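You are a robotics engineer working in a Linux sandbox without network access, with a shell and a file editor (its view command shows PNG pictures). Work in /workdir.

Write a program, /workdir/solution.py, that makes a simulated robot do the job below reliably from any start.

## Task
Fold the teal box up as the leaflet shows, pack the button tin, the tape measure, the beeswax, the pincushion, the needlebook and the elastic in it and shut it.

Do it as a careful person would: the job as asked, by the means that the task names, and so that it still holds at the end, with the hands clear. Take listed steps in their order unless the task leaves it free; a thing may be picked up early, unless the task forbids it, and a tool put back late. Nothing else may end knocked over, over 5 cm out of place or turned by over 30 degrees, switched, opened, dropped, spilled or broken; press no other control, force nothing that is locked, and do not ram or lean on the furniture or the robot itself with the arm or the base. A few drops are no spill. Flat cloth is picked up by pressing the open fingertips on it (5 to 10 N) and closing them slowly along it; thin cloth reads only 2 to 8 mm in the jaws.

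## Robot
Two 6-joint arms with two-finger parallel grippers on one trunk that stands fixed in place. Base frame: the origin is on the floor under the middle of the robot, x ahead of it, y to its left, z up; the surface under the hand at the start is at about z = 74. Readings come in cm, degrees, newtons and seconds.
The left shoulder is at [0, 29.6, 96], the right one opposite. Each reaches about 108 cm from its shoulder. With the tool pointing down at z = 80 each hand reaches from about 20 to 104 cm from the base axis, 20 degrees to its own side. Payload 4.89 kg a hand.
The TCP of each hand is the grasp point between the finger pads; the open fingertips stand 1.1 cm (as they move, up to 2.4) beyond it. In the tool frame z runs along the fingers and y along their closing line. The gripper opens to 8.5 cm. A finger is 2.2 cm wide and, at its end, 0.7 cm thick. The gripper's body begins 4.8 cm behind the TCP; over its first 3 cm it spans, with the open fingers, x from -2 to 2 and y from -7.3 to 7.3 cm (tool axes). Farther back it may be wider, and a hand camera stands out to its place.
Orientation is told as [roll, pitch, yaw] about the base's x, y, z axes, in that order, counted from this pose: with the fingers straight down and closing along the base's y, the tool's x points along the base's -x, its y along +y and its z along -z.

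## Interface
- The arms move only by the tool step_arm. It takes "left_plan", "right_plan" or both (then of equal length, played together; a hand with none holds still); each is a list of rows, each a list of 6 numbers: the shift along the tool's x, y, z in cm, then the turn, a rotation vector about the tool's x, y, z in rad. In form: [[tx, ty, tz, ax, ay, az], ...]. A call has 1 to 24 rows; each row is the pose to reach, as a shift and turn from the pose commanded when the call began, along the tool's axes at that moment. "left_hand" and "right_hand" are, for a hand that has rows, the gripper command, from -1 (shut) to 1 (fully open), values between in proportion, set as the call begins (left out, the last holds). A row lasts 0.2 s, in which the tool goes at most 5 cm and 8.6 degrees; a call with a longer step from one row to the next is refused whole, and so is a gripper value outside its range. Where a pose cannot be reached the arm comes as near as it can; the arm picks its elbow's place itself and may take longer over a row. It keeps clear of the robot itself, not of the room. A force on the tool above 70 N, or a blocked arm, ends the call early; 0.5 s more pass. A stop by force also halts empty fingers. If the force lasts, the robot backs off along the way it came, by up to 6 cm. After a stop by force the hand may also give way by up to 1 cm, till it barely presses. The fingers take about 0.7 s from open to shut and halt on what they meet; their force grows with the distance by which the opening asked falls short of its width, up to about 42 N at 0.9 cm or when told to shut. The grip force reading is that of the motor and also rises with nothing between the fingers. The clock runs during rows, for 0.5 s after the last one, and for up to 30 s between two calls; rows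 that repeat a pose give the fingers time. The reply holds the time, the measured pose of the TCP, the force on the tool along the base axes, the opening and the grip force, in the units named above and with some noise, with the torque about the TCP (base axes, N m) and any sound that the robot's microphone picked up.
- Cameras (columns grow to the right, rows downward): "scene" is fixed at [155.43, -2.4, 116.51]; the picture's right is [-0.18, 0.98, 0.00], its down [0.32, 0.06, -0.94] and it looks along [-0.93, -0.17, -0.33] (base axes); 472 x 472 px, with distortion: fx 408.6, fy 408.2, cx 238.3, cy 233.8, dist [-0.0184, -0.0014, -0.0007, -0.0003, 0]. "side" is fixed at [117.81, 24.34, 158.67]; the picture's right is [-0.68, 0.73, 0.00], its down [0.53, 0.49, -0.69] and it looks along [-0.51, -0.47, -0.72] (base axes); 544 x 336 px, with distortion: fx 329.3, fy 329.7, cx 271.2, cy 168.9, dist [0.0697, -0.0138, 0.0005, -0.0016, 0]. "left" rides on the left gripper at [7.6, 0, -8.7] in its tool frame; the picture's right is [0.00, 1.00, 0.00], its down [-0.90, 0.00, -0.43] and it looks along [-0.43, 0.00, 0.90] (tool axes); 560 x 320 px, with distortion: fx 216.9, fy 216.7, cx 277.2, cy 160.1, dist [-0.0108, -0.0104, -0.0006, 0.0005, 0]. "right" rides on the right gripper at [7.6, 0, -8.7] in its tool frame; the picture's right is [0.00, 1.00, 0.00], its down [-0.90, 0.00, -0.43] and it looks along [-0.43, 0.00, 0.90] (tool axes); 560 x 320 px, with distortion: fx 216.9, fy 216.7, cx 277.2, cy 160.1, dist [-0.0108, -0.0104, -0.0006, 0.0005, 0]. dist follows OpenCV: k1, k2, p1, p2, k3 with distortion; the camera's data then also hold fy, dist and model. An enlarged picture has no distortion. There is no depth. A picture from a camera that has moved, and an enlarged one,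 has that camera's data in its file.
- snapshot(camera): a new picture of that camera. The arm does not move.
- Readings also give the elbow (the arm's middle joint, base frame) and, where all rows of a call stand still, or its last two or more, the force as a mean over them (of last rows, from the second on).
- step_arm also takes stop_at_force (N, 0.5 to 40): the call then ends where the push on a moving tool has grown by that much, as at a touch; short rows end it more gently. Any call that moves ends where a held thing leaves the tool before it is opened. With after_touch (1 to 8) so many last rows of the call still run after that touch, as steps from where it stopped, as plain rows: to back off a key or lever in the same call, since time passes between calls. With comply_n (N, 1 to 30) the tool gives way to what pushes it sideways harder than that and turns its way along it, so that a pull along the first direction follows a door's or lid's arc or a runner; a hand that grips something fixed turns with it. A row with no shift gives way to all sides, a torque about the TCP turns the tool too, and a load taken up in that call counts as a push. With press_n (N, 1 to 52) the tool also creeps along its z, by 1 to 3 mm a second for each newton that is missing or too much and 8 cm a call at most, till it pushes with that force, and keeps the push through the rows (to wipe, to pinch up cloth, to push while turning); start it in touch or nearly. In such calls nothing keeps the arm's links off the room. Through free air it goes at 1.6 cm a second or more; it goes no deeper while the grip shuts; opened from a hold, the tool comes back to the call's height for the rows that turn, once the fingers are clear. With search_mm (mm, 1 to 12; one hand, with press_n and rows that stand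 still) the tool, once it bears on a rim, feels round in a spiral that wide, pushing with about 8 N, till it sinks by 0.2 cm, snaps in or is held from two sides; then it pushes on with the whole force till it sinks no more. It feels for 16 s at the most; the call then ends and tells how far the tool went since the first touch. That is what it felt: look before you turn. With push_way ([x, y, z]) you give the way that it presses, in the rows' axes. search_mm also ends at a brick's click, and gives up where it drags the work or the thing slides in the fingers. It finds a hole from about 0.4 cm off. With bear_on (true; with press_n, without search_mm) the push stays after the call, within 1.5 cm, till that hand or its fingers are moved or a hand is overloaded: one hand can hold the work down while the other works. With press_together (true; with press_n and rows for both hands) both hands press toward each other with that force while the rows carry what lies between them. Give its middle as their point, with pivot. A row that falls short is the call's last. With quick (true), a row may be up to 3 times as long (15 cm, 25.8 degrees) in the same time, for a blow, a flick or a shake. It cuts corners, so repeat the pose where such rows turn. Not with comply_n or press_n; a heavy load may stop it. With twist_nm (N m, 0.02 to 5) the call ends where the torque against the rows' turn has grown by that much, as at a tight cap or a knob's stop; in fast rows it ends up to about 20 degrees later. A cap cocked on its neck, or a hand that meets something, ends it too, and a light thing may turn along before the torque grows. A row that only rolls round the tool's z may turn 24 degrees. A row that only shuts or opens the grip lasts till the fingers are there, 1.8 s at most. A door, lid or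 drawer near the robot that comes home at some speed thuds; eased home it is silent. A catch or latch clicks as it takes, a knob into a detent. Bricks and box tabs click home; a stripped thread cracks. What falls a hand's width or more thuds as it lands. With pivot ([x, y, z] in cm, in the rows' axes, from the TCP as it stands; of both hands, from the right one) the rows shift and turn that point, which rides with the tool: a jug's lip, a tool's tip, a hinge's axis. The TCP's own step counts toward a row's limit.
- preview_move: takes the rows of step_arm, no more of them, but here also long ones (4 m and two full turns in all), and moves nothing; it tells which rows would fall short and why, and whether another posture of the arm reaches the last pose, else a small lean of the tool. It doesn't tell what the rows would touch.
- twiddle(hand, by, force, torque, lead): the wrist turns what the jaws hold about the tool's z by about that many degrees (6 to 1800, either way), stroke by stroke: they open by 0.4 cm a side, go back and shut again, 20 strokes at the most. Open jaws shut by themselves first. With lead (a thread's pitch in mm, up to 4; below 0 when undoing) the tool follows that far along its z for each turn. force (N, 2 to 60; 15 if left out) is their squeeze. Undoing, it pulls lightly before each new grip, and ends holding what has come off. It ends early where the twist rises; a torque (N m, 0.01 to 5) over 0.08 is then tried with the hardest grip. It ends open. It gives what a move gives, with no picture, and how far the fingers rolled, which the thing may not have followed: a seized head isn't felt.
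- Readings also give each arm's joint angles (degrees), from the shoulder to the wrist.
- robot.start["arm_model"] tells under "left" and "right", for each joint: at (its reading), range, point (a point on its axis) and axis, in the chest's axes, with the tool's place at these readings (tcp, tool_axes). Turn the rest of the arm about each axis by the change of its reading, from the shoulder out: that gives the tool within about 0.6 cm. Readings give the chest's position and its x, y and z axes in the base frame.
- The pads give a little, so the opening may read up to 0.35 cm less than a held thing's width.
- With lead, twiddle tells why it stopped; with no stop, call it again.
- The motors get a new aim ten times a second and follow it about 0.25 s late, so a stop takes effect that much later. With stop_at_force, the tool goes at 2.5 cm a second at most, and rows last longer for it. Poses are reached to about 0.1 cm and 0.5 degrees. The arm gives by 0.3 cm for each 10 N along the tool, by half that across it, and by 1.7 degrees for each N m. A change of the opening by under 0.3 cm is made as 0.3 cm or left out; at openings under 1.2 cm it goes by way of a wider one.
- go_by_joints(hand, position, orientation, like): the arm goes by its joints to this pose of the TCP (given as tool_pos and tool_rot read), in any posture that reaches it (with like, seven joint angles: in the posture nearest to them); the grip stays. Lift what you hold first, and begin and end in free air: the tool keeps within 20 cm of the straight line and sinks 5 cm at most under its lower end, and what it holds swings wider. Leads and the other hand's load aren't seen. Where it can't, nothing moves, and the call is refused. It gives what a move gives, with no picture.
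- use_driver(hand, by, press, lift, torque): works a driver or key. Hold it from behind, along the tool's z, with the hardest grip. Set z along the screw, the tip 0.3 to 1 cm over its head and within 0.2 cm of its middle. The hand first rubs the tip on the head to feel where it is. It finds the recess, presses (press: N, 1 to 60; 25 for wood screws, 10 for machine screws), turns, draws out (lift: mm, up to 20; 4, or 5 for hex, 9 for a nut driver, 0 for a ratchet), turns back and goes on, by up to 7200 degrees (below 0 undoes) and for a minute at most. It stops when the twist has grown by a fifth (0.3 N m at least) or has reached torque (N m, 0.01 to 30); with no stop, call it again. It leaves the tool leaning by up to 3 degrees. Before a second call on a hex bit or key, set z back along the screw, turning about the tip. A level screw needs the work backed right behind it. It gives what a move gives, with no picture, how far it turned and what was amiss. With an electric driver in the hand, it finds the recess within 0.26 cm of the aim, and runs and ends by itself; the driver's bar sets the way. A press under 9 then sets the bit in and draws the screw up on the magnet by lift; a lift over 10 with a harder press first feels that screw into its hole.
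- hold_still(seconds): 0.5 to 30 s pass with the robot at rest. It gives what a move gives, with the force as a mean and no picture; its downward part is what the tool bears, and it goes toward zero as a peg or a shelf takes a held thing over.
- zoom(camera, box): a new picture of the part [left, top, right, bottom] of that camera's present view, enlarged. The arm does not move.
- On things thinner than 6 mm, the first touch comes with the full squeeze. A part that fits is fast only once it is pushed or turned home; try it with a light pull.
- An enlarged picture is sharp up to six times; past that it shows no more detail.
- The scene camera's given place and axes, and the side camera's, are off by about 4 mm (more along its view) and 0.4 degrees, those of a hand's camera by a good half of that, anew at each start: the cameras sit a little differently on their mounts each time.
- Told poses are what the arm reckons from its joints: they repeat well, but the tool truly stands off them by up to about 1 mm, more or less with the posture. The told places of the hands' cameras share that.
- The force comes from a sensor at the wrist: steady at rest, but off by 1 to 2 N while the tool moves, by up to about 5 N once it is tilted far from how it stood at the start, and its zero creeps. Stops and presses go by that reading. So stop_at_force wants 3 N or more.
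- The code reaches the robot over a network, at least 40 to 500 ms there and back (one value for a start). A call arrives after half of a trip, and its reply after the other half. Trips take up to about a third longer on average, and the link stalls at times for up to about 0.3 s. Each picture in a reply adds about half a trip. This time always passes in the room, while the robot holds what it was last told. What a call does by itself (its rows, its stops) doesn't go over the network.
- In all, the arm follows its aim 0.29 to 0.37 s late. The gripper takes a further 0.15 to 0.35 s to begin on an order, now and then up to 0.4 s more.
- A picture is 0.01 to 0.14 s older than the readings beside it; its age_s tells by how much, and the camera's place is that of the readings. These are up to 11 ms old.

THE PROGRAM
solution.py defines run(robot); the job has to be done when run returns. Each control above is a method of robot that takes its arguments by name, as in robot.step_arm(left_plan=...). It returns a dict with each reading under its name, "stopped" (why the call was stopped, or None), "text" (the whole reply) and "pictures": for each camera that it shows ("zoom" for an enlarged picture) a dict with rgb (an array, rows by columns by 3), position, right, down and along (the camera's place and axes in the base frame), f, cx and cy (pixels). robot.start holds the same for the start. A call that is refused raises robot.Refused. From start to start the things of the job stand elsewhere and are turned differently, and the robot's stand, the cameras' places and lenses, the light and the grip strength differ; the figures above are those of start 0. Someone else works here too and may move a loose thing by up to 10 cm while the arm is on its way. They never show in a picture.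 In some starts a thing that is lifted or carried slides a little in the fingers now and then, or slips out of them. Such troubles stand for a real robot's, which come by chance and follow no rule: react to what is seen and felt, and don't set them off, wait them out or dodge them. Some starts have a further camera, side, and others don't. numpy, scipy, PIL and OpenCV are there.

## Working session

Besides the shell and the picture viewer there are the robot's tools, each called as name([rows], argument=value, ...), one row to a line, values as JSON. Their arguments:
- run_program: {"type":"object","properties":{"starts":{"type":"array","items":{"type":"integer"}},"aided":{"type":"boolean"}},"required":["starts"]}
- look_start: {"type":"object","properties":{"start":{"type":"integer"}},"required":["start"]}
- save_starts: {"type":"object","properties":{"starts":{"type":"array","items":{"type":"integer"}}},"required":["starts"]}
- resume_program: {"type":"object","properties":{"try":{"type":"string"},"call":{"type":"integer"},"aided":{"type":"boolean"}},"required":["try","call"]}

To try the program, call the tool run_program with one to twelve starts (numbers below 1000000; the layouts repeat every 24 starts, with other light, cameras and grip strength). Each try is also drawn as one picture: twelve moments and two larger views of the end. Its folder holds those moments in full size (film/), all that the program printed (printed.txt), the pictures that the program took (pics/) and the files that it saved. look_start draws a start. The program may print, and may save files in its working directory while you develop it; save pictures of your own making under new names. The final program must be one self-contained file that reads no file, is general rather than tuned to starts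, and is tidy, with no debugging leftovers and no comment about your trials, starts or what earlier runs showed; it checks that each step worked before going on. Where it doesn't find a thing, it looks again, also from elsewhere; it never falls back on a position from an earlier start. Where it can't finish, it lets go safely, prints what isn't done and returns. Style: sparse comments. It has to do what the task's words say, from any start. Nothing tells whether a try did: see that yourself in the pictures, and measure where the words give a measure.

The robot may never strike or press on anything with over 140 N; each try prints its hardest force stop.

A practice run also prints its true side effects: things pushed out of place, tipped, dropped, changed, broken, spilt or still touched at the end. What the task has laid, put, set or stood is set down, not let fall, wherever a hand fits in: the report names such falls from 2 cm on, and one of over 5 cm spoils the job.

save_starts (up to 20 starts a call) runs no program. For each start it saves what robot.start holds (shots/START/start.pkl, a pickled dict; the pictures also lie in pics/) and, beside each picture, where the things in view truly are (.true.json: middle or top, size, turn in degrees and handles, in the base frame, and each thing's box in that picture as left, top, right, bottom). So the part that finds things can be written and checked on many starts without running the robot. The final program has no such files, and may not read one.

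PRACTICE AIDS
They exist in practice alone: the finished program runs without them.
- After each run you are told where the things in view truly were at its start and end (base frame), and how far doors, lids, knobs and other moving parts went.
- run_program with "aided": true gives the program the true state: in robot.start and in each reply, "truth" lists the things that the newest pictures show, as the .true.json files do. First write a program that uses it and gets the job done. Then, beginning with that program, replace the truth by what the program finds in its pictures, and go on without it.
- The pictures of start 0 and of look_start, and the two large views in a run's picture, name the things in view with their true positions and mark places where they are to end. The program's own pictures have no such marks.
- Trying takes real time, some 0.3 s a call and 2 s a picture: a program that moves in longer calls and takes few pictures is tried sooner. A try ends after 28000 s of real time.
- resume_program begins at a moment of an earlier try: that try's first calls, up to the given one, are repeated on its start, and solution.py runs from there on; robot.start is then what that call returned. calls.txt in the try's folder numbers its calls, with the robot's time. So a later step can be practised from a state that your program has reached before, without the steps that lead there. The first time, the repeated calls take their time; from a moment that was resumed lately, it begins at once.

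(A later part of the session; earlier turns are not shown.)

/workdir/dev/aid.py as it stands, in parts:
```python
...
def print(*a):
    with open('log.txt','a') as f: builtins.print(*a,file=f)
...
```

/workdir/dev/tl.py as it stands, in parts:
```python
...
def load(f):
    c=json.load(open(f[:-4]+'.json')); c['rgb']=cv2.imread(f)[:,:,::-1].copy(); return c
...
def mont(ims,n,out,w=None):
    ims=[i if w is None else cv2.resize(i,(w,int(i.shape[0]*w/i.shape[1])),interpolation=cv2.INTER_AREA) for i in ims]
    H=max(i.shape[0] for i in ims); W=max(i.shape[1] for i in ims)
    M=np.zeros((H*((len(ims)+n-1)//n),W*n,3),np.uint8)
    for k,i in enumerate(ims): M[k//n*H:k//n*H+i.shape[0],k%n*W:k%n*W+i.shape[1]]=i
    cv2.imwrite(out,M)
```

```bash
cd /workdir && sed -n 1,420p dev/job.py
```

```text
Thing = namedtuple('Thing', 'width length height spot yaw lean')
THINGS = {
    'button tin': Thing(4.6, 0, 1.9, (3.7, -5.9), 130, 36),
    'tape measure': Thing(4.6, 0, 1.7, (-1.0, -0.3), 175, 18),
    'beeswax': Thing(3.8, 0, 1.7, (3.8, 6.3), 235, 36),
    'pincushion': Thing(4.6, 0, 2.0, (4.2, 0.4), 178, 21),
    'needlebook': Thing(3.8, 5.6, 1.7, (-3.9, -4.9), 53, 33),
    'elastic': Thing(3.0, 5.6, 1.7, (-4.3, 4.0), 180, 18),
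}
MAT = (88.0, 41.0)
Seen = namedtuple('Seen', 'point yaw')
Grasp = namedtuple('Grasp', 'yaw lean span width')


def outline_of(name, seen):
    thing = THINGS[name]
    if thing.length:
        flat = np.array([[1, 1, 0], [-1, 1, 0], [-1, -1, 0], [1, -1, 0]]) * [thing.length / 2, thing.width / 2, 0]
    else:
        flat = np.array([[cosd(a), sind(a), 0] for a in range(0, 360, 15)]) * thing.width / 2
    return Frame(*seen).world(flat)


def distance_to(name, seen, points):
    outline = np.float32(outline_of(name, seen)[:, :2])
    return np.array([-cv2.pointPolygonTest(outline, (float(x), float(y)), True) for x, y, _ in points])


class Job:
    def __init__(self, robot):
        self.arms = Arms(robot)
        self.eyes = Eyes(robot)
        self.table = self.workplace = self.front_hand = self.holding = None
        self.headroom = 13.0

    @property
    def box(self):
        return self.eyes.box

    @property
    def angle(self):
        return self.eyes.angles

    # Moving about

    def over(self, hand, pose, height=None):
        """The way up, across and down to a pose."""
        (p, R), (q, Q) = self.arms.aim[hand], pose
        z = self.table.origin[2] + (height or self.headroom)
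        up, above = (np.r_[p[:2], max(z, p[2])], R), (np.r_[q[:2], max(z, q[2])], Q)
        return [up] * int(z > p[2]) + self.arms.across(hand, up, above) + [pose] * int(z > q[2])

    def travel(self, hand, pose, height=None, **options):
        if self.holding and self.holding[0] == hand:
            self.release()
        self.arms.go(hand, *self.over(hand, pose, height), **options)
        if self.arms.settle(hand):
            self.arms.go(hand, pose)

    def lift_off(self, hand, by=3.0):
        self.arms.go(hand, self.arms.shifted(hand, by * EZ), step=1.5)

    def park(self, hand, x=-8.0, y=13.0, **options):
        """Takes a hand up beside the box, keeping the forearm over the mat."""
        p = self.table.local(self.box.origin) + [x, y * OUTWARD[hand], 22.0]
        p[1] = max(p[1], 13 - MAT[1])
        self.travel(hand, self.table.pose(p, attitude(), (0, 0, 0)), **options)

    def look(self, hand, x=-8.0):
        self.park(hand, x, 8.0, grip=OPEN)
        self.eyes.follow(hand); dbg(self, hand, 'look')

    def bear(self, hand, pose_at, force):
        """Presses down with shut fingers and leaves the push on."""
        arms = self.arms
        zero = arms.force(hand)
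        arms.go(hand, pose_at(-0.45), step=0.4)
        f = arms.force(hand) - zero
        if f[2] < 4:
            raise Trouble('nothing under the fingers to hold')
        arms.go(hand, arms.shifted(hand, np.r_[f[:2] * 0.025 * force / f[2], (f[2] - force) * 0.04]), step=0.4)
        arms.go(hand, press_n=force, push_way=(-arms.aim[hand][1][2]).tolist(), bear_on=True); dbg(self, hand, 'hold', 2)

    def hold(self, hand, x, y, force=32.0):
        """Holds the card down on the mat."""
        s = OUTWARD[hand]
        if not self.in_place(2.0):
            self.place_blank()
        if self.holding == (hand, x, y) and self.arms.force(hand)[2] > force - 12:
            return
        if self.holding and self.holding[0] != hand or self.box.local(self.arms.aim[OTHER[hand]][0])[1] * s > -7:
            self.park(OTHER[hand], x - 5)

        def pose_at(z):
            return self.box.pose([x, y * s, CARD + z], attitude(-90 * s, 22, s * EY), (1.1, 0, TIP))

        self.travel(hand, pose_at(0.5), grip=0)
        self.holding = hand, x, y
        self.bear(hand, pose_at, force)

    def release(self):
        if self.holding:
            hand, self.holding = self.holding[0], None
            self.lift_off(hand, 4)
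            self.arms.aim[hand] = self.arms.pose(hand)

    def back_off(self, hands=HANDS, height=None):
        """Takes the hands up and away from whatever they touch."""
        self.holding = None
        for hand in hands:
            self.arms.aim[hand] = self.arms.pose(hand)
            if self.arms.width(hand) > 0.4:
                self.arms.go(hand, grip=self.arms.width(hand) + 1.0, rest=3)
            self.lift_off(hand, max(0.5, self.table.origin[2] + (height or self.headroom) - self.arms.aim[hand][0][2]))
            self.arms.settle(hand)

    def ensure(self, what, done, action, hand, x=-8.0, tries=4):
        """Repeats an action until the pictures show that it has worked."""
        for attempt in range(tries):
            if done():
                return
            try:
                action(attempt)
            except Trouble as trouble:
                print(f'{what}: {trouble}')
                self.back_off()
                self.park(OTHER[hand], x)
            self.look(hand, x)
        if not done():
            raise Trouble(f'could not {what}')

    # Placing the blank

    def survey(self):
        self.table = self.eyes.survey(self)
        far = self.table.world([MAT[0], -MAT[1] / 2, 0])
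        self.front_hand = min(HANDS, key=lambda h: np.linalg.norm(self.arms.chains[h].points[0] - far))
        # The blank is worked along the mat's free side, as near as leaves room for a hand behind the lid's flap.
        behind = self.table.world([37.0 - 34.6, -8.8, 0])
        self.workplace = Frame(self.table.world([37.0 + np.clip(25.2 - behind[0], 0, 4), -8.8, 0]), self.table.yaw)

    def slide(self, _):
        """Drags the blank over the mat under two fingertips."""
        arms, box, goal = self.arms, self.box, self.workplace
        shift, by = goal.origin - box.origin, wrap(goal.yaw - box.yaw)
        front, back, y = (10, -17, 5) if self.angle['left side'] < 20 else (3, -22, 2)
        spots = {self.front_hand: [front, y], OTHER[self.front_hand]: [back, y]}
        spots['right'][1] = np.clip(19 - MAT[1] - self.table.local(box.world([spots['right'][0], 0, 0]))[1], 1 - y, y)

        def pose(hand, frame, z):
            R = turn(EZ, self.table.yaw - box.yaw) @ attitude(0, 20 if hand == 'left' else 5, EY)
            return frame.pose([*spots[hand], z], R, (0, FINGER * (hand == 'left'), TIP))

        self.park(self.front_hand, 4)
        for hand in reversed(spots):
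            self.travel(hand, pose(hand, box, 1.2), grip=0)
        arms.move({h: [pose(h, box, CARD - 0.35)] for h in HANDS}, step=0.5); dbg(self, 'left', 'slide', 2); dbg(self, 'right', 'slide', 2)
        frames = [Frame(box.origin + shift * t, box.yaw + by * t) for t in np.linspace(0, 1.08, 16)[1:]]
        arms.move({h: [pose(h, f, CARD - 0.35) for f in frames] for h in HANDS}, rest=1)
        arms.move({h: [arms.shifted(h, 3 * EZ)] for h in HANDS}, step=1.5)
        self.eyes.box = goal
        self.park(self.front_hand, 4)

    def in_place(self, slack=1.0):
        off = self.workplace.local(self.box.origin) / slack
        return -0.7 < off[0] < 1.2 and -0.7 < off[1] < 1.1 and abs(wrap(self.box.yaw - self.table.yaw)) < 2.5 * slack

    def place_blank(self):
        self.ensure('slide the blank into reach', self.in_place, self.slide, OTHER[self.front_hand], -14, 5)

    # Folding

    def catch_edge(self, hand, at, length, out, push, clear):
        """Stands a finger on the mat and presses it against a panel's edge; gives its height, the edge's place and the give."""
        arms, box = self.arms, self.box
        zero = arms.force(hand)
        for v in (-0.1, -0.4):
            # Tilted, so that only one of the two fingertips meets the mat.
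            p, R = at(length + clear, v)
            Q = R @ turn(EX, 4)
            arms.go(hand, (p + TIP * (R - Q)[:, 2], Q), step=0.3)
            f = (arms.force(hand) - zero)[2]
            if f > 2.0:
                v += 0.03 * f + 0.02
                break
        if v > 0.27:
            raise Trouble('the finger came down on the card')
        u = length - 0.4
        for first in (True, False, False, False):
            arms.go(hand, *[(arms.aim[hand][0] + 0.3 * EZ, Q), at(length + clear - 0.2, v)] * first, at(u, v), step=0.3)
            f = (arms.force(hand) - zero) @ box.axes @ out
            if f > push - 1.5:
                give = (arms.pose(hand)[0] - at(u, v)[0]) @ box.axes @ out; dbg(self, hand, 'edge v %.2f shift %.2f' % (v, u + give - length), 2)
                return v, u + give - length, give
            u -= GIVE * (push - f)
        raise Trouble('missed the edge of a panel')

    def lift_edge(self, hand, at, length, out, push=12.0, clear=0.8):
        """Lifts a flat panel by friction on its edge and lets it spring back part of the way."""
        self.travel(hand, at(length + clear, 0.8), grip=0)
        v, shift, give = self.catch_edge(hand, at, length, out, push, clear)
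        up = [at(shift + (length - give) * cosd(a), v + length * sind(a)) for a in range(4, 61, 4)]
        back = [at(shift + (length + r) * cosd(a), v + length * sind(a)) for a, r in ((52, -0.2), (44, 0), (36, 0.4), (30, 1.6))]
        self.arms.go(hand, *up, *back, step=1)

    def fold_panel(self, hand, name, hinge, out, length, angle, yaw=0.0, dwell=0.0):
        """Lifts a panel and pushes it over to `angle` by its outer face, which leaves a crease."""
        arms, box = self.arms, self.box
        hinge = np.r_[hinge, 0.0]
        nail = TIP * EZ - FINGER * attitude(yaw).T @ out
        r, now = length - 1.15, self.angle[name]

        def at(u, v, lean=0.0):
            return box.pose(hinge + u * out + v * EZ, attitude(yaw, lean, out), nail)

        def shove(a):
            if a < 90:
                return at(length * cosd(a) + 0.15 * sind(a), length * sind(a) - 1.0)
            return at(r * cosd(a) + 0.15 * sind(a), 0.15 + r * sind(a) - 0.15 * cosd(a), (a - 90) / 5)

        first = max(22, min(now, 90) - 15)
        if now < 22:
            self.lift_edge(hand, at, length, out)
        else:
            self.travel(hand, at(length + 1.0, length + 1.0), grip=0)
        self.eyes.expect(name, 0.58 * angle)
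        arms.go(hand, at(length + 1.0, max(1.0, length * sind(first) - 1.0)),
                *map(shove, np.arange(first, angle, 8)), shove(angle), step=1.2, rest=1); dbg(self, hand, 'fold', 2)
        if dwell:
            arms.wait(dwell)
        arms.go(hand, *map(shove, np.linspace(angle, 55, 7)), at(length, length + 2), step=2)

    def fold_ear(self, hand, end, pinch):
        """Sweeps an ear round with one finger and pinches it flat against its side wall."""
        arms, box, s = self.arms, self.box, OUTWARD[hand]
        root, span = np.array([8.35 * end, 9.65 * s, 0.0]), 7.0

        def at(along, inward, width=span, lean=0.0, z=2.3):
            return box.pose(root + [end * along, -s * inward, z], attitude(0, lean, EY), (0, 0, tip_reach(width)))

        def sweep(a):
            back = 0.75 * np.interp(a, [70, 110], [1, 0])
            return at(4.2 * cosd(a) + 1.1 * sind(max(a, 0)), 4.2 * sind(a) - back - span / 2)

        self.travel(hand, at(3.3, -span / 2 - 5.4, lean=8), 10, grip=span)
        self.eyes.expect(f'{hand} {"front" if end > 0 else "back"} ear', 90)
        if arms.go(hand, *map(sweep, np.linspace(-30, 130, 17)), at(-3.6, -0.2), step=1.5, stop_at_force=16):
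            raise Trouble('the ear is caught')
        arms.go(hand, at(-3.6, 0.4, pinch), grip=pinch, rest=5); dbg(self, hand, 'pinched', 2)
        arms.go(hand, *[arms.aim[hand]] * 3, at(-3.6, 1.3, 3.3), at(-3.6, 1.3, 3.3, z=8.0), grip=3.3, step=1.2)

    def fold_side(self, hand):
        side, s = f'{hand} side', OUTWARD[hand]
        ears = {1: f'{hand} front ear', -1: f'{hand} back ear'}

        def wall(attempt):
            self.hold(OTHER[hand], 0, 4.5)
            self.fold_panel(hand, side, [0, 9.65 * s], s * EY, 5.35, min(168, 161 + 4 * attempt), dwell=3 + 3 * attempt)

        def turn_in(attempt):
            self.hold(OTHER[hand], 0, 4.5)
            for end, ear in ears.items():
                if self.angle[ear] < 78:
                    self.fold_ear(hand, end, 1.4 - 0.2 * attempt)

        self.ensure(f'fold up the {side}', lambda: self.angle[side] > 80, wall, hand)
        self.ensure(f'turn in the {hand} ears', lambda: all(self.angle[e] >= 78 for e in ears.values()), turn_in, hand)

    def lift_front(self, hand):
        def at(u, v):
            return self.box.pose([8.65 + u + 1.1, 0, v], attitude())

        self.lift_edge(hand, at, 5.5, EX, clear=2.3)
        self.eyes.expect('front wall', 29)
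        self.arms.go(hand, at(7.5, 4), at(7.5, 11))

    def tuck_front(self, hand):
        """Pushes the front wall up with one finger, rolls the inner wall over with the other and pinches it home."""
        arms, box = self.arms, self.box
        yaw = -90 * OUTWARD[hand]
        outward = attitude(yaw).T @ EX

        def at(x, z, width, lean=0.0):
            return box.pose([x, 0, z], attitude(yaw, lean, EX), outward * width / 2 + tip_reach(width) * EZ)

        def wall(a):
            return at(8.65 + 4.4 * cosd(a) + 0.15 * sind(a), 0.15 + 4.4 * sind(a) - 0.15 * cosd(a), 8.0,
                      np.interp(a, [30, 80], [25, 42]))

        self.travel(hand, at(15.5, 1.2, 8.0, 25), grip=8.0)
        arms.go(hand, *map(wall, range(20, 91, 10)), step=1.2)
        arms.go(hand, at(9.0, 4.55, 6.4, 42), grip=6.4, rest=2)
        arms.go(hand, at(9.0, 4.55, 4.8, 42), grip=4.8, rest=2)
        arms.go(hand, at(8.8, 4.5, 4.8, 15), at(8.8, 4.4, 4.8), swing=5)
        arms.go(hand, at(8.8, 3.3, 4.8), step=0.4); dbg(self, hand, 'down', 2)
        for width, z in ((3.7, 2.6), (2.8, 2.2)):
            arms.go(hand, at(8.9, z, width), grip=width, rest=3)
        arms.go(hand, at(8.85, 0.9, 2.8), step=0.4); dbg(self, hand, 'low', 2)
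        x = 8.85
        for _ in range(4):
            arms.go(hand, at(x, 0.9, arms.width(hand) - 0.4), grip=0, rest=5); dbg(self, hand, 'shut', 1)
            if arms.width(hand) < 1.15:
                break
            # The tabs drag on the floor: pulling out and up works them toward their slots.
            width = arms.width(hand) - 0.5
            arms.go(hand, at(x + 0.35, 1.1, width, 3), at(x + 0.65, 1.3, width, 6), at(x + 1.05, 1.5, width, 9),
                    step=0.1, swing=1.0, rest=5); dbg(self, hand, 'pulled', 1)
            arms.go(hand, at(x + 0.5, 1.2, arms.width(hand)), step=0.3, rest=2)
            x = box.local(arms.tip(hand))[0] + arms.width(hand) / 2
            arms.go(hand, at(x, 0.9, arms.width(hand)), grip=arms.width(hand) + 0.5, rest=3)
        else:
            raise Trouble('the tabs did not reach their slots')
        arms.go(hand, at(x + 0.1, 0.5, 1.0), step=0.2, rest=4); dbg(self, hand, 'pushed', 1)
        for name in ('front wall', 'wall top', 'inner wall'):
            self.eyes.expect(name, 90)
        arms.go(hand, grip=3.5, rest=3)
        self.lift_off(hand, 7)

    def seat_front(self, hand):
        R = attitude(-90 * OUTWARD[hand])
        self.travel(hand, self.box.pose([8.3, 0, 6.4], R), grip=0)
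        zero = self.arms.force(hand)
        self.arms.go(hand, self.box.pose([8.3, 0, 4.6], R), step=0.4, rest=4); dbg(self, hand, 'seat', 1)
        if (self.arms.force(hand) - zero)[2] < 8:
            raise Trouble('the front wall gave way')
        self.lift_off(hand)

    def fold_front(self):
        hand = self.front_hand

        def holding(step):
            def action(attempt):
                self.hold(OTHER[hand], -3.3, 4.5, 44)
                step(attempt)
            return action

        def crease(attempt):
            self.fold_panel(hand, 'wall top', [14.1, 0], EX, 5.65, 160, -90 * OUTWARD[hand], 2 + 3 * attempt)

        def roll(_):
            if self.angle['front wall'] < 18:
                self.lift_front(hand)
            else:
                self.tuck_front(hand)

        def rolled():
            return self.angle['front wall'] > 80 and self.angle['wall top'] + self.angle['inner wall'] > 168

        self.ensure('crease the inner wall', lambda: self.angle['wall top'] > 70, holding(crease), hand, 0)
        self.ensure('roll the front wall over the ears', rolled, holding(roll), hand, 0, 5)
        self.seat_front(hand)
        self.look(hand)
        if not rolled():
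            raise Trouble('the front wall sprang open')

    def crease_lid(self):
        def wing(hand):
            def action(attempt):
                self.hold(OTHER[hand], -19.5, 3.5)
                self.fold_panel(hand, f'{hand} wing', [-20.7, 9.2 * OUTWARD[hand]], OUTWARD[hand] * EY, 4.3, 170,
                                dwell=3 + 4 * attempt)
            return action

        def flap(attempt):
            self.hold('right', -19.5, 3.5)
            self.fold_panel('left', 'flap', [-30.25, 0], -EX, 4.35, 92 + 8 * attempt, yaw=-90)

        for hand in ('right', 'left'):
            self.ensure(f'fold the {hand} wing', lambda: self.angle[f'{hand} wing'] > 87, wing(hand), hand, -24)
        self.ensure("fold the lid's flap", lambda: self.angle['flap'] > 42, flap, 'left', -26)

    def raise_back(self, _):
        """Takes the lid by a wing and swings the back wall up."""
        arms, box, hand, now = self.arms, self.box, 'right', self.angle['back wall']

        def at(a, depth=1.6):
            return box.pose([-8.65, -9.2, 0.15] + turn(EY, a) @ [-13.0, 0, depth], attitude(0, a - 35, EX))

        self.hold('left', 3, 4.5)
        self.travel(hand, at(now, 6.0), grip=4.0)
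        arms.go(hand, at(now), step=1.5)
        arms.go(hand, grip=0, rest=3); dbg(self, hand, 'wing', 2)
        self.headroom = 20.0
        self.eyes.expect('back wall', 29)
        arms.go(hand, *map(at, np.arange(now + 6, 85, 6)), *[at(88)] * 3, *map(at, range(80, 39, -8)))
        arms.go(hand, *[arms.aim[hand]] * 3, at(40, 8.0), grip=4.0, step=2)

    # Packing

    def reaching(self, point, yaw, lean, width):
        """The pose that has a thing, standing at `point`, between the fingertips."""
        toward = turn(EZ, yaw) @ EX
        R = attitude(yaw, lean, toward)
        return point - 0.8 * sind(lean) * toward + (0.25 + 1.1 * sind(lean)) * EZ - tip_reach(width) * R[:, 2], R

    def elbow_room(self, hand, q):
        """How far the forearm stays from what stands beside the mat."""
        line = np.linspace(*self.table.local(self.arms.chains[hand].forward(q)[2][2:4]), 9)
        return np.hypot(line[:, 1] + MAT[1] + 6, np.maximum(0, line[:, 2] - 26.5)).min()

    def finger_room(self, name, seen, yaw, span):
        """The gap between the open fingers and the other things."""
        corners = seen.point + [[x, y * (span / 2 + t), 0] for x in (-2, -0.5, 1) for y in (1, -1) for t in (0, 1)] @ turn(EZ, yaw - 180).T
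        return min([distance_to(n, other, corners).min() for n, other in self.eyes.things.items() if n != name] + [9])

    def choose_grasp(self, hand, name, seen):
        """The turn, lean and opening that reach a thing with the forearm and the fingers clear of the rest."""
        thing, chain, options = THINGS[name], self.arms.chains[hand], []
        natural = heading(chain.points[0] - seen.point)
        for yaw in natural + np.arange(-90, 91, 3):
            grips = [(thing.width, 0, 0.5)]
            if thing.length:
                grips = [(thing.width, abs(wrap(yaw - seen.yaw, 180)), 0.2), (thing.length, abs(wrap(yaw - seen.yaw + 90, 180)), 1.5)]
            for width, askew, weight in grips:
                for play in (2.2, 1.2):
                    span = width / cosd(askew) + 2.2 * sind(askew) + play
                    if askew < 26 and span <= OPEN:
                        cost = weight * abs(yaw - natural) + 3 * askew - 25 * play + 150 * max(0, 0.5 - self.finger_room(name, seen, yaw, span))
```

```bash
cd /workdir && sed -n 421,900p dev/job.py; cat dev/t1.py dev/vl.py dev/x5.py vw.sh dev/tl.py
```

```text
                        options += [(cost + 1.5 * (lean - thing.lean), Grasp(yaw, lean, span, width)) for lean in range(thing.lean, 47, 4)]
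        roll = chain.solve(self.reaching(self.box.origin, self.placing_yaw(hand, name), thing.lean, thing.width))[5]
        best = np.inf, None
        for cost, grasp in sorted(options):
            if cost > best[0]:
                break
            p, R = self.reaching(seen.point, *grasp[:3])
            q = chain.reach((p, R))
            if q is not None and self.elbow_room(hand, q) > 6.9 and chain.reach((p + 7 * EZ, R)) is not None:
                best = min(best, (cost + 40 * max(0, 9 - self.elbow_room(hand, q)) + 60 * (q[5] * roll < 0), grasp))
        if best[1] is None:
            raise Trouble(f'the {name} is out of reach')
        return best[1]

    def placing_yaw(self, hand, name):
        return self.box.yaw - OUTWARD[hand] * THINGS[name].yaw

    def spot(self, name):
        x, y = THINGS[name].spot
        return self.box.world([x, -OUTWARD[self.front_hand] * y, CARD])

    def confirm(self, hand, name, before, slack):
        seen = self.eyes.find(hand, name)
        if seen is None or np.linalg.norm((seen.point - before.point)[:2]) > slack or abs(wrap(seen.yaw - before.yaw, 180)) > 12:
            raise Trouble('it is not where it was')
        return seen

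    def pick(self, hand, name):
        arms, seen = self.arms, self.eyes.things[name]
        grasp = yaw, lean, span, width = self.choose_grasp(hand, name, seen)
        self.travel(hand, self.reaching(seen.point + 7 * EZ, yaw, lean, span), 10, grip=span)
        seen = self.confirm(hand, name, seen, 2.0)
        level = self.reaching(seen.point, yaw, lean, span)
        arms.go(hand, (level[0] + 4.5 * EZ, level[1]), (level[0] + 2.8 * EZ, level[1]), step=1.5)
        if not arms.feel(hand, -4.2 * EZ, step=0.4):
            raise Trouble('nothing under the fingers')
        ground = seen.point + (arms.pose(hand)[0] - level[0] + 0.25)[2] * EZ; dbg(self, hand, 'ground %.2f yaw %.0f lean %.0f span %.1f' % (ground[2], yaw, lean, span), 1)
        self.confirm(hand, name, seen, 0.8)
        if ground[2] > self.table.origin[2] + 1.4:
            raise Trouble('a finger came down on something')
        arms.go(hand, self.reaching(ground, yaw, lean, width))
        arms.go(hand, grip=width - 0.6, rest=4); dbg(self, hand, 'gripped gf %.0f' % arms.reply[hand + '_gripper_force'], 1)
        if not width - 0.52 < arms.width(hand) < width + 0.6:
            raise Trouble('it is not between the fingers')
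        return grasp

    def put(self, hand, name, grasp):
        arms, held = self.arms, self.arms.width(hand)
        up = arms.shifted(hand, 2.6 * EZ)
        above = self.reaching(self.spot(name) + 6.3 * EZ, self.placing_yaw(hand, name), min(grasp.lean, THINGS[name].lean + 10), grasp.width)
        way = [(np.r_[p[:2], np.interp(self.box.local(p)[0], [14, 22], [above[0][2], up[0][2]])], R)
               for p, R in arms.across(hand, up, above)]
        del self.eyes.things[name]
        arms.go(hand, up, step=0.8, carrying=True)
        arms.go(hand, *way, step=4.8, carrying=True); dbg(self, hand, 'above', 1)
        if arms.width(hand) < held - 0.3:
            raise Trouble('it slipped out')
        arms.go(hand, arms.shifted(hand, -3.2 * EZ), step=1.0, carrying=True)
        arms.feel(hand, -3.6 * EZ, 3.5, step=0.4, carrying=True); dbg(self, hand, 'set %.2f' % ((arms.pose(hand)[0] - above[0])[2] + 6.3), 1)
        arms.go(hand, grip=grasp.width + 0.7, rest=3)
        self.lift_off(hand, 7.5)

    def intrusion(self, name):
        """The shift, in the box's axes, that takes a thing out of the way of the lid's wings and flap."""
        outline = self.box.local(outline_of(name, self.eyes.things[name]))[:, :2]
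        return np.maximum(0, [-9, -8.7] - outline.min(0)) - np.maximum(0, outline.max(0) - [7.4, 8.7])

    def nudge(self, hand, name):
        """Drags a thing that lies against a wall clear of it, under one fingertip."""
        arms, shift = self.arms, self.intrusion(name)
        shift = np.r_[shift + 0.7 * np.sign(shift), 0]
        top = self.box.local(self.eyes.things[name].point) + 0.5 * np.sign(shift) + 4.5 * EZ
        self.travel(hand, self.box.pose(top, attitude(-90 * OUTWARD[hand], 8, -EX)), grip=0)
        arms.feel(hand, -3.4 * EZ, step=0.4)
        arms.go(hand, arms.shifted(hand, -0.2 * EZ), arms.shifted(hand, self.box.axes @ shift - 0.2 * EZ), step=0.4)
        self.lift_off(hand, 6)

    def overlook(self, x):
        """Looks down on the box, the board beyond it or the mat between them."""
        hand = self.front_hand
        lean = np.interp(x, [45, 66], [0, 30])
        place = [x, np.interp(x, [45, 66], [-10, -20]), np.interp(x, [45, 66], [20, 16])]
        self.travel(hand, self.table.pose(place, attitude(180 + 20 * OUTWARD[hand], lean, -EX), (0, 0, 0)), 14, grip=OPEN)
        self.eyes.list_things(hand)

    def search(self, name):
        for x in (66, 40, 54, 62, 46):
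            if name not in self.eyes.things:
                self.overlook(x)
        if name not in self.eyes.things:
            raise Trouble(f'could not find the {name}')

    def in_box(self, name):
        return name in self.eyes.things and (np.abs(self.box.local(self.eyes.things[name].point)[:2]) < [8.0, 9.2]).all()

    def pack(self, name):
        arms, hand = self.arms, self.front_hand
        for _ in range(8):
            self.search(name)
            if self.in_box(name) and not self.intrusion(name).any():
                return
            try:
                if self.in_box(name):
                    self.nudge(hand, name)
                else:
                    self.put(hand, name, self.pick(hand, name))
                self.overlook(40)
                self.eyes.follow(hand); dbg(self, hand, 'look')
            except Trouble as trouble:
                print(f'pack the {name}: {trouble}')
                self.back_off([hand], 9)
        if not self.in_box(name):
            raise Trouble(f'could not pack the {name}')

    def pack_all(self):
        self.park(OTHER[self.front_hand], -16, 32)
        for name in THINGS:
            self.pack(name)
        for name in THINGS:
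            self.pack(name)

    # Shutting

    def hold_corner(self, hand):
        s = OUTWARD[hand]

        def pose_at(z):
            return self.box.pose([9.2, 9.15 * s, 5.6 + z], attitude(0, 38, s * EY), (0, FINGER * s, TIP))

        self.travel(hand, pose_at(0.6), grip=0)
        self.holding = hand, 9.2, 9.15
        self.bear(hand, pose_at, 22.0)

    def back_up(self, hand):
        """Moves a hand from the front corner round to the back wall, as a stop."""
        arms, box, s = self.arms, self.box, OUTWARD[hand]
        self.release()
        R = turn(EX, -14 * s) @ attitude(-90 * s, 34, -EX)
        nail = attitude(-90 * s).T @ EX * FINGER + TIP * EZ
        arms.go(hand, box.pose([6, 15 * s, 12], attitude(0, 25, s * EY)), box.pose([-14, 14 * s, 11], R), box.pose([-12, 0, 7], R))
        arms.settle(hand)
        arms.go(hand, box.pose([-10.5, 0, 4.0], R, nail), box.pose([-8.8, 0, 4.0], R, nail), step=1)

    def shut_lid(self, _):
        """One finger pushes the lid over, the other bends the flap and leads it in behind the front wall."""
        arms, box, hand = self.arms, self.box, self.front_hand
        yaw = -90 * OUTWARD[hand]
        forward = attitude(yaw).T @ EX
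        wall_now, lid_now = self.angle['back wall'], self.angle['lid']

        def way(a):
            return np.array([sind(a), 0, cosd(a)])

        def on_lid(wall, lid, v):
            return np.array([-8.65, 0, 0.15]) + 5.3 * way(wall - 90) + (16.3 - v) * way(lid) + 0.15 * way(lid - 90)

        def at(point, lean, width):
            return box.pose(point, attitude(yaw, lean, EX), -forward * width / 2 + tip_reach(width) * EZ)

        def pushed(lid, v, lean, width):
            return at(on_lid(np.interp(lid, [0, 20], [87, 89]), lid, v), lean, width)

        def astride(lid, flap, width=4.4):
            hinge = on_lid(88, lid, 0)
            front = hinge - 0.15 * way(lid - 90) + 2.9 * way(lid + flap) + 0.15 * way(lid + flap - 90)
            lean = lid - 90 + np.degrees(np.arcsin((hinge - front) @ way(lid - 90) / width))
            return at(front - width * way(90 + lean), lean, width)

        self.hold_corner(OTHER[hand])
        top = on_lid(wall_now, wall_now + lid_now - 90, 0) + 4.35 * way(wall_now + lid_now + self.angle['flap'] - 90)
        self.travel(hand, at(top + EZ + 4.2 * way(-110), -20, OPEN), 26, grip=OPEN)
        arms.go(hand, at(top + 5.5 * way(160) + 3.5 * way(-110), -20, OPEN), step=1.5)
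        arms.go(hand, *[at(on_lid(a, a - 90, 1.8), np.interp(a, [30, 90], [-30, -15]), OPEN)
                        for a in np.linspace(wall_now - 2, 87, 11)],
                *[pushed(a, np.interp(a, [0, 30], [1.8, 3.0]), -15 - a / 12, OPEN) for a in range(4, 61, 4)]); dbg(self, hand, 'lid60', 1)
        self.back_up(OTHER[hand])
        arms.go(hand, pushed(60, 2.5, -15, 4.4), grip=4.4, step=0.7, rest=2)
        arms.go(hand, astride(61, 60), astride(63, 80), astride(65, 93), astride(67, 104), swing=4, rest=2); dbg(self, hand, 'flap104', 1)
        arms.go(hand, *[astride(a, 104) for a in range(70, 79, 2)], step=0.4); dbg(self, hand, 'in', 1)
        arms.go(hand, pushed(79, 4.2, -20, 4.4), swing=5)
        arms.go(hand, *[pushed(a, 4.2, -20, 4.4) for a in (83, 87, 90)], rest=5); dbg(self, hand, 'shut', 1)
        for name in ('back wall', 'lid', 'flap'):
            self.eyes.expect(name, 90)
        self.lift_off(hand, 8)
        arms.go(OTHER[hand], *[arms.shifted(OTHER[hand], box.axes @ by) for by in (-3 * EX, [-5, -12 * OUTWARD[hand], 4])])
        self.park(OTHER[hand], -12, 24)

    def work(self):
        self.survey()
        self.place_blank()
        for hand in HANDS:
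            self.fold_side(hand)
        self.fold_front()
        self.crease_lid()
        self.ensure('raise the back wall', lambda: self.angle['back wall'] > 18, self.raise_back, 'right', -18)
        self.pack_all()
        self.ensure('shut the lid', lambda: self.angle['lid'] > 84, self.shut_lid, self.front_hand, tries=1)
exec(open('/workdir/dev/vl.py').read())
for run in sorted(glob.glob('runs/04[04]_start*')):
    D=[L(f) for f in sorted(glob.glob(run+'/L*.png'))[1:5]]
    e=Eyes(None); tb,_=true_state(D[0]['truth']); e.box=Frame(tb.origin+[.5,-.4,-.2],tb.yaw+1)
    pics=[Picture(d['pic'],d['cam']) for d in D]; t0=time.time()
    out=[]
    for zs in (1.0,0):
        if zs==0: e.state[2]=74.07
        s=e.refine(e.state,pics,e.state,e.spread(3,zs,0,0.25)); out.append(np.r_[s[:3]-tb.origin,s[3]-tb.yaw])
    print(run[5:],*out,s[-12:],len(e.last[1]),'%.2f %.1fs'%(np.median(abs(e.last[1])),time.time()-t0))
    np.save(run+'/mount.npy',s[-12:])
    acc=globals().setdefault('acc',{})
    k=0
    for p,(i,b,n) in zip(pics,e.last[0]):
        mid=e.blank.rims(*e.blank.place(s)).reshape(-1,2,3).mean(1)[i]; m=-((p.project(mid)-b)*n).sum(1)
        nn=e.blank.normals[i//2]@turn(EZ,s[3]).T; g=((p.project(mid+nn*.1)-p.project(mid))*n).sum(1)*10
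        for j,v,gg in zip(i,m,g):
            if gg>2: acc.setdefault((list(e.blank.panels)[e.blank.owner[j//2]],*e.blank.normals[j//2][:2].round(1)),[]).append(v/gg)
for k,v in sorted(acc.items()):
    if abs(np.median(v))>0.04: print(k[0],np.array(k[1:]),len(v),'%.2f'%np.median(v),end=' | ')
import sys,os,time; sys.path.insert(0,'/workdir/dev')
exec(''.join(open('/workdir/dev/%s.py'%n).read() for n in ('core','job','aid')).replace('class Eyes','class TEyes')+open('/workdir/dev/eyes.py').read())
print=builtins.print
import glob,json,tl
def L(f):
    d=pickle.load(open(f[:-4]+'.pkl','rb')); d['pic']['rgb']=cv2.imread(f[:-4]+'.png')[:,:,::-1].copy(); return d
def run(robot):
    guard(Job(Spy(robot)).work)
#!/bin/bash
# montage of the latest run's v*.png : vw.sh cols width [first last]
cd /workdir; python3 - "$@" <<'P'
import sys; sys.path.insert(0,'dev')
from tl import *
d=sorted(glob.glob('runs/*'))[-1]; F=sorted(glob.glob(d+'/v*.png')); a=[int(x) for x in sys.argv[1:]]
if len(a)>2: F=[f for f in F if a[2]<=int(f[-7:-4])<=a[3]]
mont([cv2.imread(f) for f in F],a[0],'dev/a.png',a[1])
P
import json,numpy as np,cv2,glob,pickle
def load(f):
    c=json.load(open(f[:-4]+'.json')); c['rgb']=cv2.imread(f)[:,:,::-1].copy(); return c
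def project(c,P):
    P=np.asarray(P,float); d=P-np.array(c['position'])
    z=d@np.array(c['along']); x=d@np.array(c['right'])/z; y=d@np.array(c['down'])/z
    if c.get('dist') is not None:
        k1,k2,p1,p2,k3=c['dist']; r2=x*x+y*y; g=1+k1*r2+k2*r2*r2+k3*r2**3
        x,y=x*g+2*p1*x*y+p2*(r2+2*x*x),y*g+p1*(r2+2*y*y)+2*p2*x*y
    return np.stack([c['f']*x+c['cx'],c.get('fy',c['f'])*y+c['cy']],-1)
def ortho(c,ctr,yaw,xr,yr,z,s):
    X,Y=np.meshgrid(np.arange(xr[0],xr[1],1/s),np.arange(yr[1],yr[0],-1/s))
    a=np.radians(yaw)
    P=np.stack([ctr[0]+X*np.cos(a)-Y*np.sin(a),ctr[1]+X*np.sin(a)+Y*np.cos(a),X*0+z],-1)
    uv=project(c,P).astype(np.float32)
    return cv2.remap(c['rgb'],uv[...,0],uv[...,1],cv2.INTER_CUBIC)
def mont(ims,n,out,w=None):
    ims=[i if w is None else cv2.resize(i,(w,int(i.shape[0]*w/i.shape[1])),interpolation=cv2.INTER_AREA) for i in ims]
    H=max(i.shape[0] for i in ims); W=max(i.shape[1] for i in ims)
    M=np.zeros((H*((len(ims)+n-1)//n),W*n,3),np.uint8)
    for k,i in enumerate(ims): M[k//n*H:k//n*H+i.shape[0],k%n*W:k%n*W+i.shape[1]]=i
    cv2.imwrite(out,M)
```

```bash
cd /workdir && ls shots/0 shots/0/pics runs/044_start14 | head -150 | tr '\n' ' '; python3 - <<'P'
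import sys; sys.path.insert(0,'dev')
from tl import *
ims=[]
for s in (0,17,8,30):
    for c in ('scene','left','right'):
        f=glob.glob(f'shots/{s}/pics/*{c}.png')[0]; im=cv2.imread(f); h=280; ims.append(cv2.resize(im,(int(im.shape[1]*h/im.shape[0]),h),interpolation=cv2.INTER_AREA))
rows=[np.hstack(ims[i:i+3]) for i in range(0,12,3)]
W=max(r.shape[1] for r in rows)
cv2.imwrite('dev/a.png',np.vstack([np.pad(r,((0,0),(0,W-r.shape[1]),(0,0))) for r in rows]))
F=sorted(glob.glob('runs/044_start14/L*.png'))
print(len(F),[ (f[-7:-4],pickle.load(open(f[:-4]+'.pkl','rb'))['tag'][:6],pickle.load(open(f[:-4]+'.pkl','rb'))['cam'][0]) for f in F])
mont([cv2.imread(f) for f in F[1:21]],4,'dev/b.png',400)
P
```

```text
runs/044_start14: L001.pkl L001.png L003.pkl L003.png L005.pkl L005.png L007.pkl L007.png L009.pkl L009.png L018.pkl L018.png L032.pkl L032.png L042.pkl L042.png L052.pkl L052.png L068.pkl L068.png L078.pkl L078.png L093.pkl L093.png L100.pkl L100.png L126.pkl L126.png L131.pkl L131.png L145.pkl L145.png L161.pkl L161.png L169.pkl L169.png L183.pkl L183.png L189.pkl L189.png L191.pkl L191.png L194.pkl L194.png L205.pkl L205.png L206.pkl L206.png L208.pkl L208.png L211.pkl L211.png L221.pkl L221.png L222.pkl L222.png L226.pkl L226.png L229.pkl L229.png L240.pkl L240.png L241.pkl L241.png L243.pkl L243.png L246.pkl L246.png L256.pkl L256.png L257.pkl L257.png L259.pkl L259.png L262.pkl L262.png L272.pkl L272.png L273.pkl L273.png L275.pkl L275.png L278.pkl L278.png L288.pkl L288.png L289.pkl L289.png L310.pkl L310.png calls.txt film film.png log.txt mount.npy pics printed.txt solution.py  shots/0: pics start.pkl  shots/0/pics: 000_left.json 000_left.png 000_left.true.json 000_right.json 000_right.png 000_right.true.json 000_scene.json 000_scene.png 000_scene.true.json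 000_side.json 000_side.png 000_side.true.json 45 [('001', 'survey', 's'), ('003', 'survey', 'l'), ('005', 'survey', 'r'), ('007', 'survey', 'l'), ('009', 'survey', 'r'), ('018', 'look', 'l'), ('032', 'look', 'l'), ('042', 'look', 'l'), ('052', 'look', 'l'), ('068', 'look', 'r'), ('078', 'look', 'r'), ('093', 'look', 'r'), ('100', 'look', 'r'), ('126', 'look', 'r'), ('131', 'look', 'r'), ('145', 'look', 'r'), ('161', 'look', 'l'), ('169', 'look', 'l'), ('183', 'look', 'r'), ('189', 'things', 'r'), ('191', 'button', 'r'), ('194', 'button', 'r'), ('205', 'things', 'r'), ('206', 'look', 'r'), ('208', 'tape m', 'r'), ('211', 'tape m', 'r'), ('221', 'things', 'r'), ('222', 'look', 'r'), ('226', 'beeswa', 'r'), ('229', 'beeswa', 'r'), ('240', 'things', 'r'), ('241', 'look', 'r'), ('243', 'pincus', 'r'), ('246', 'pincus', 'r'), ('256', 'things', 'r'), ('257', 'look', 'r'), ('259', 'needle', 'r'), ('262', 'needle', 'r'), ('272', 'things', 'r'), ('273', 'look', 'r'), ('275', 'elasti', 'r'), ('278', 'elasti', 'r'), ('288', 'things', 'r'), ('289', 'look', 'r'), ('310', 'look', 'r')]
```

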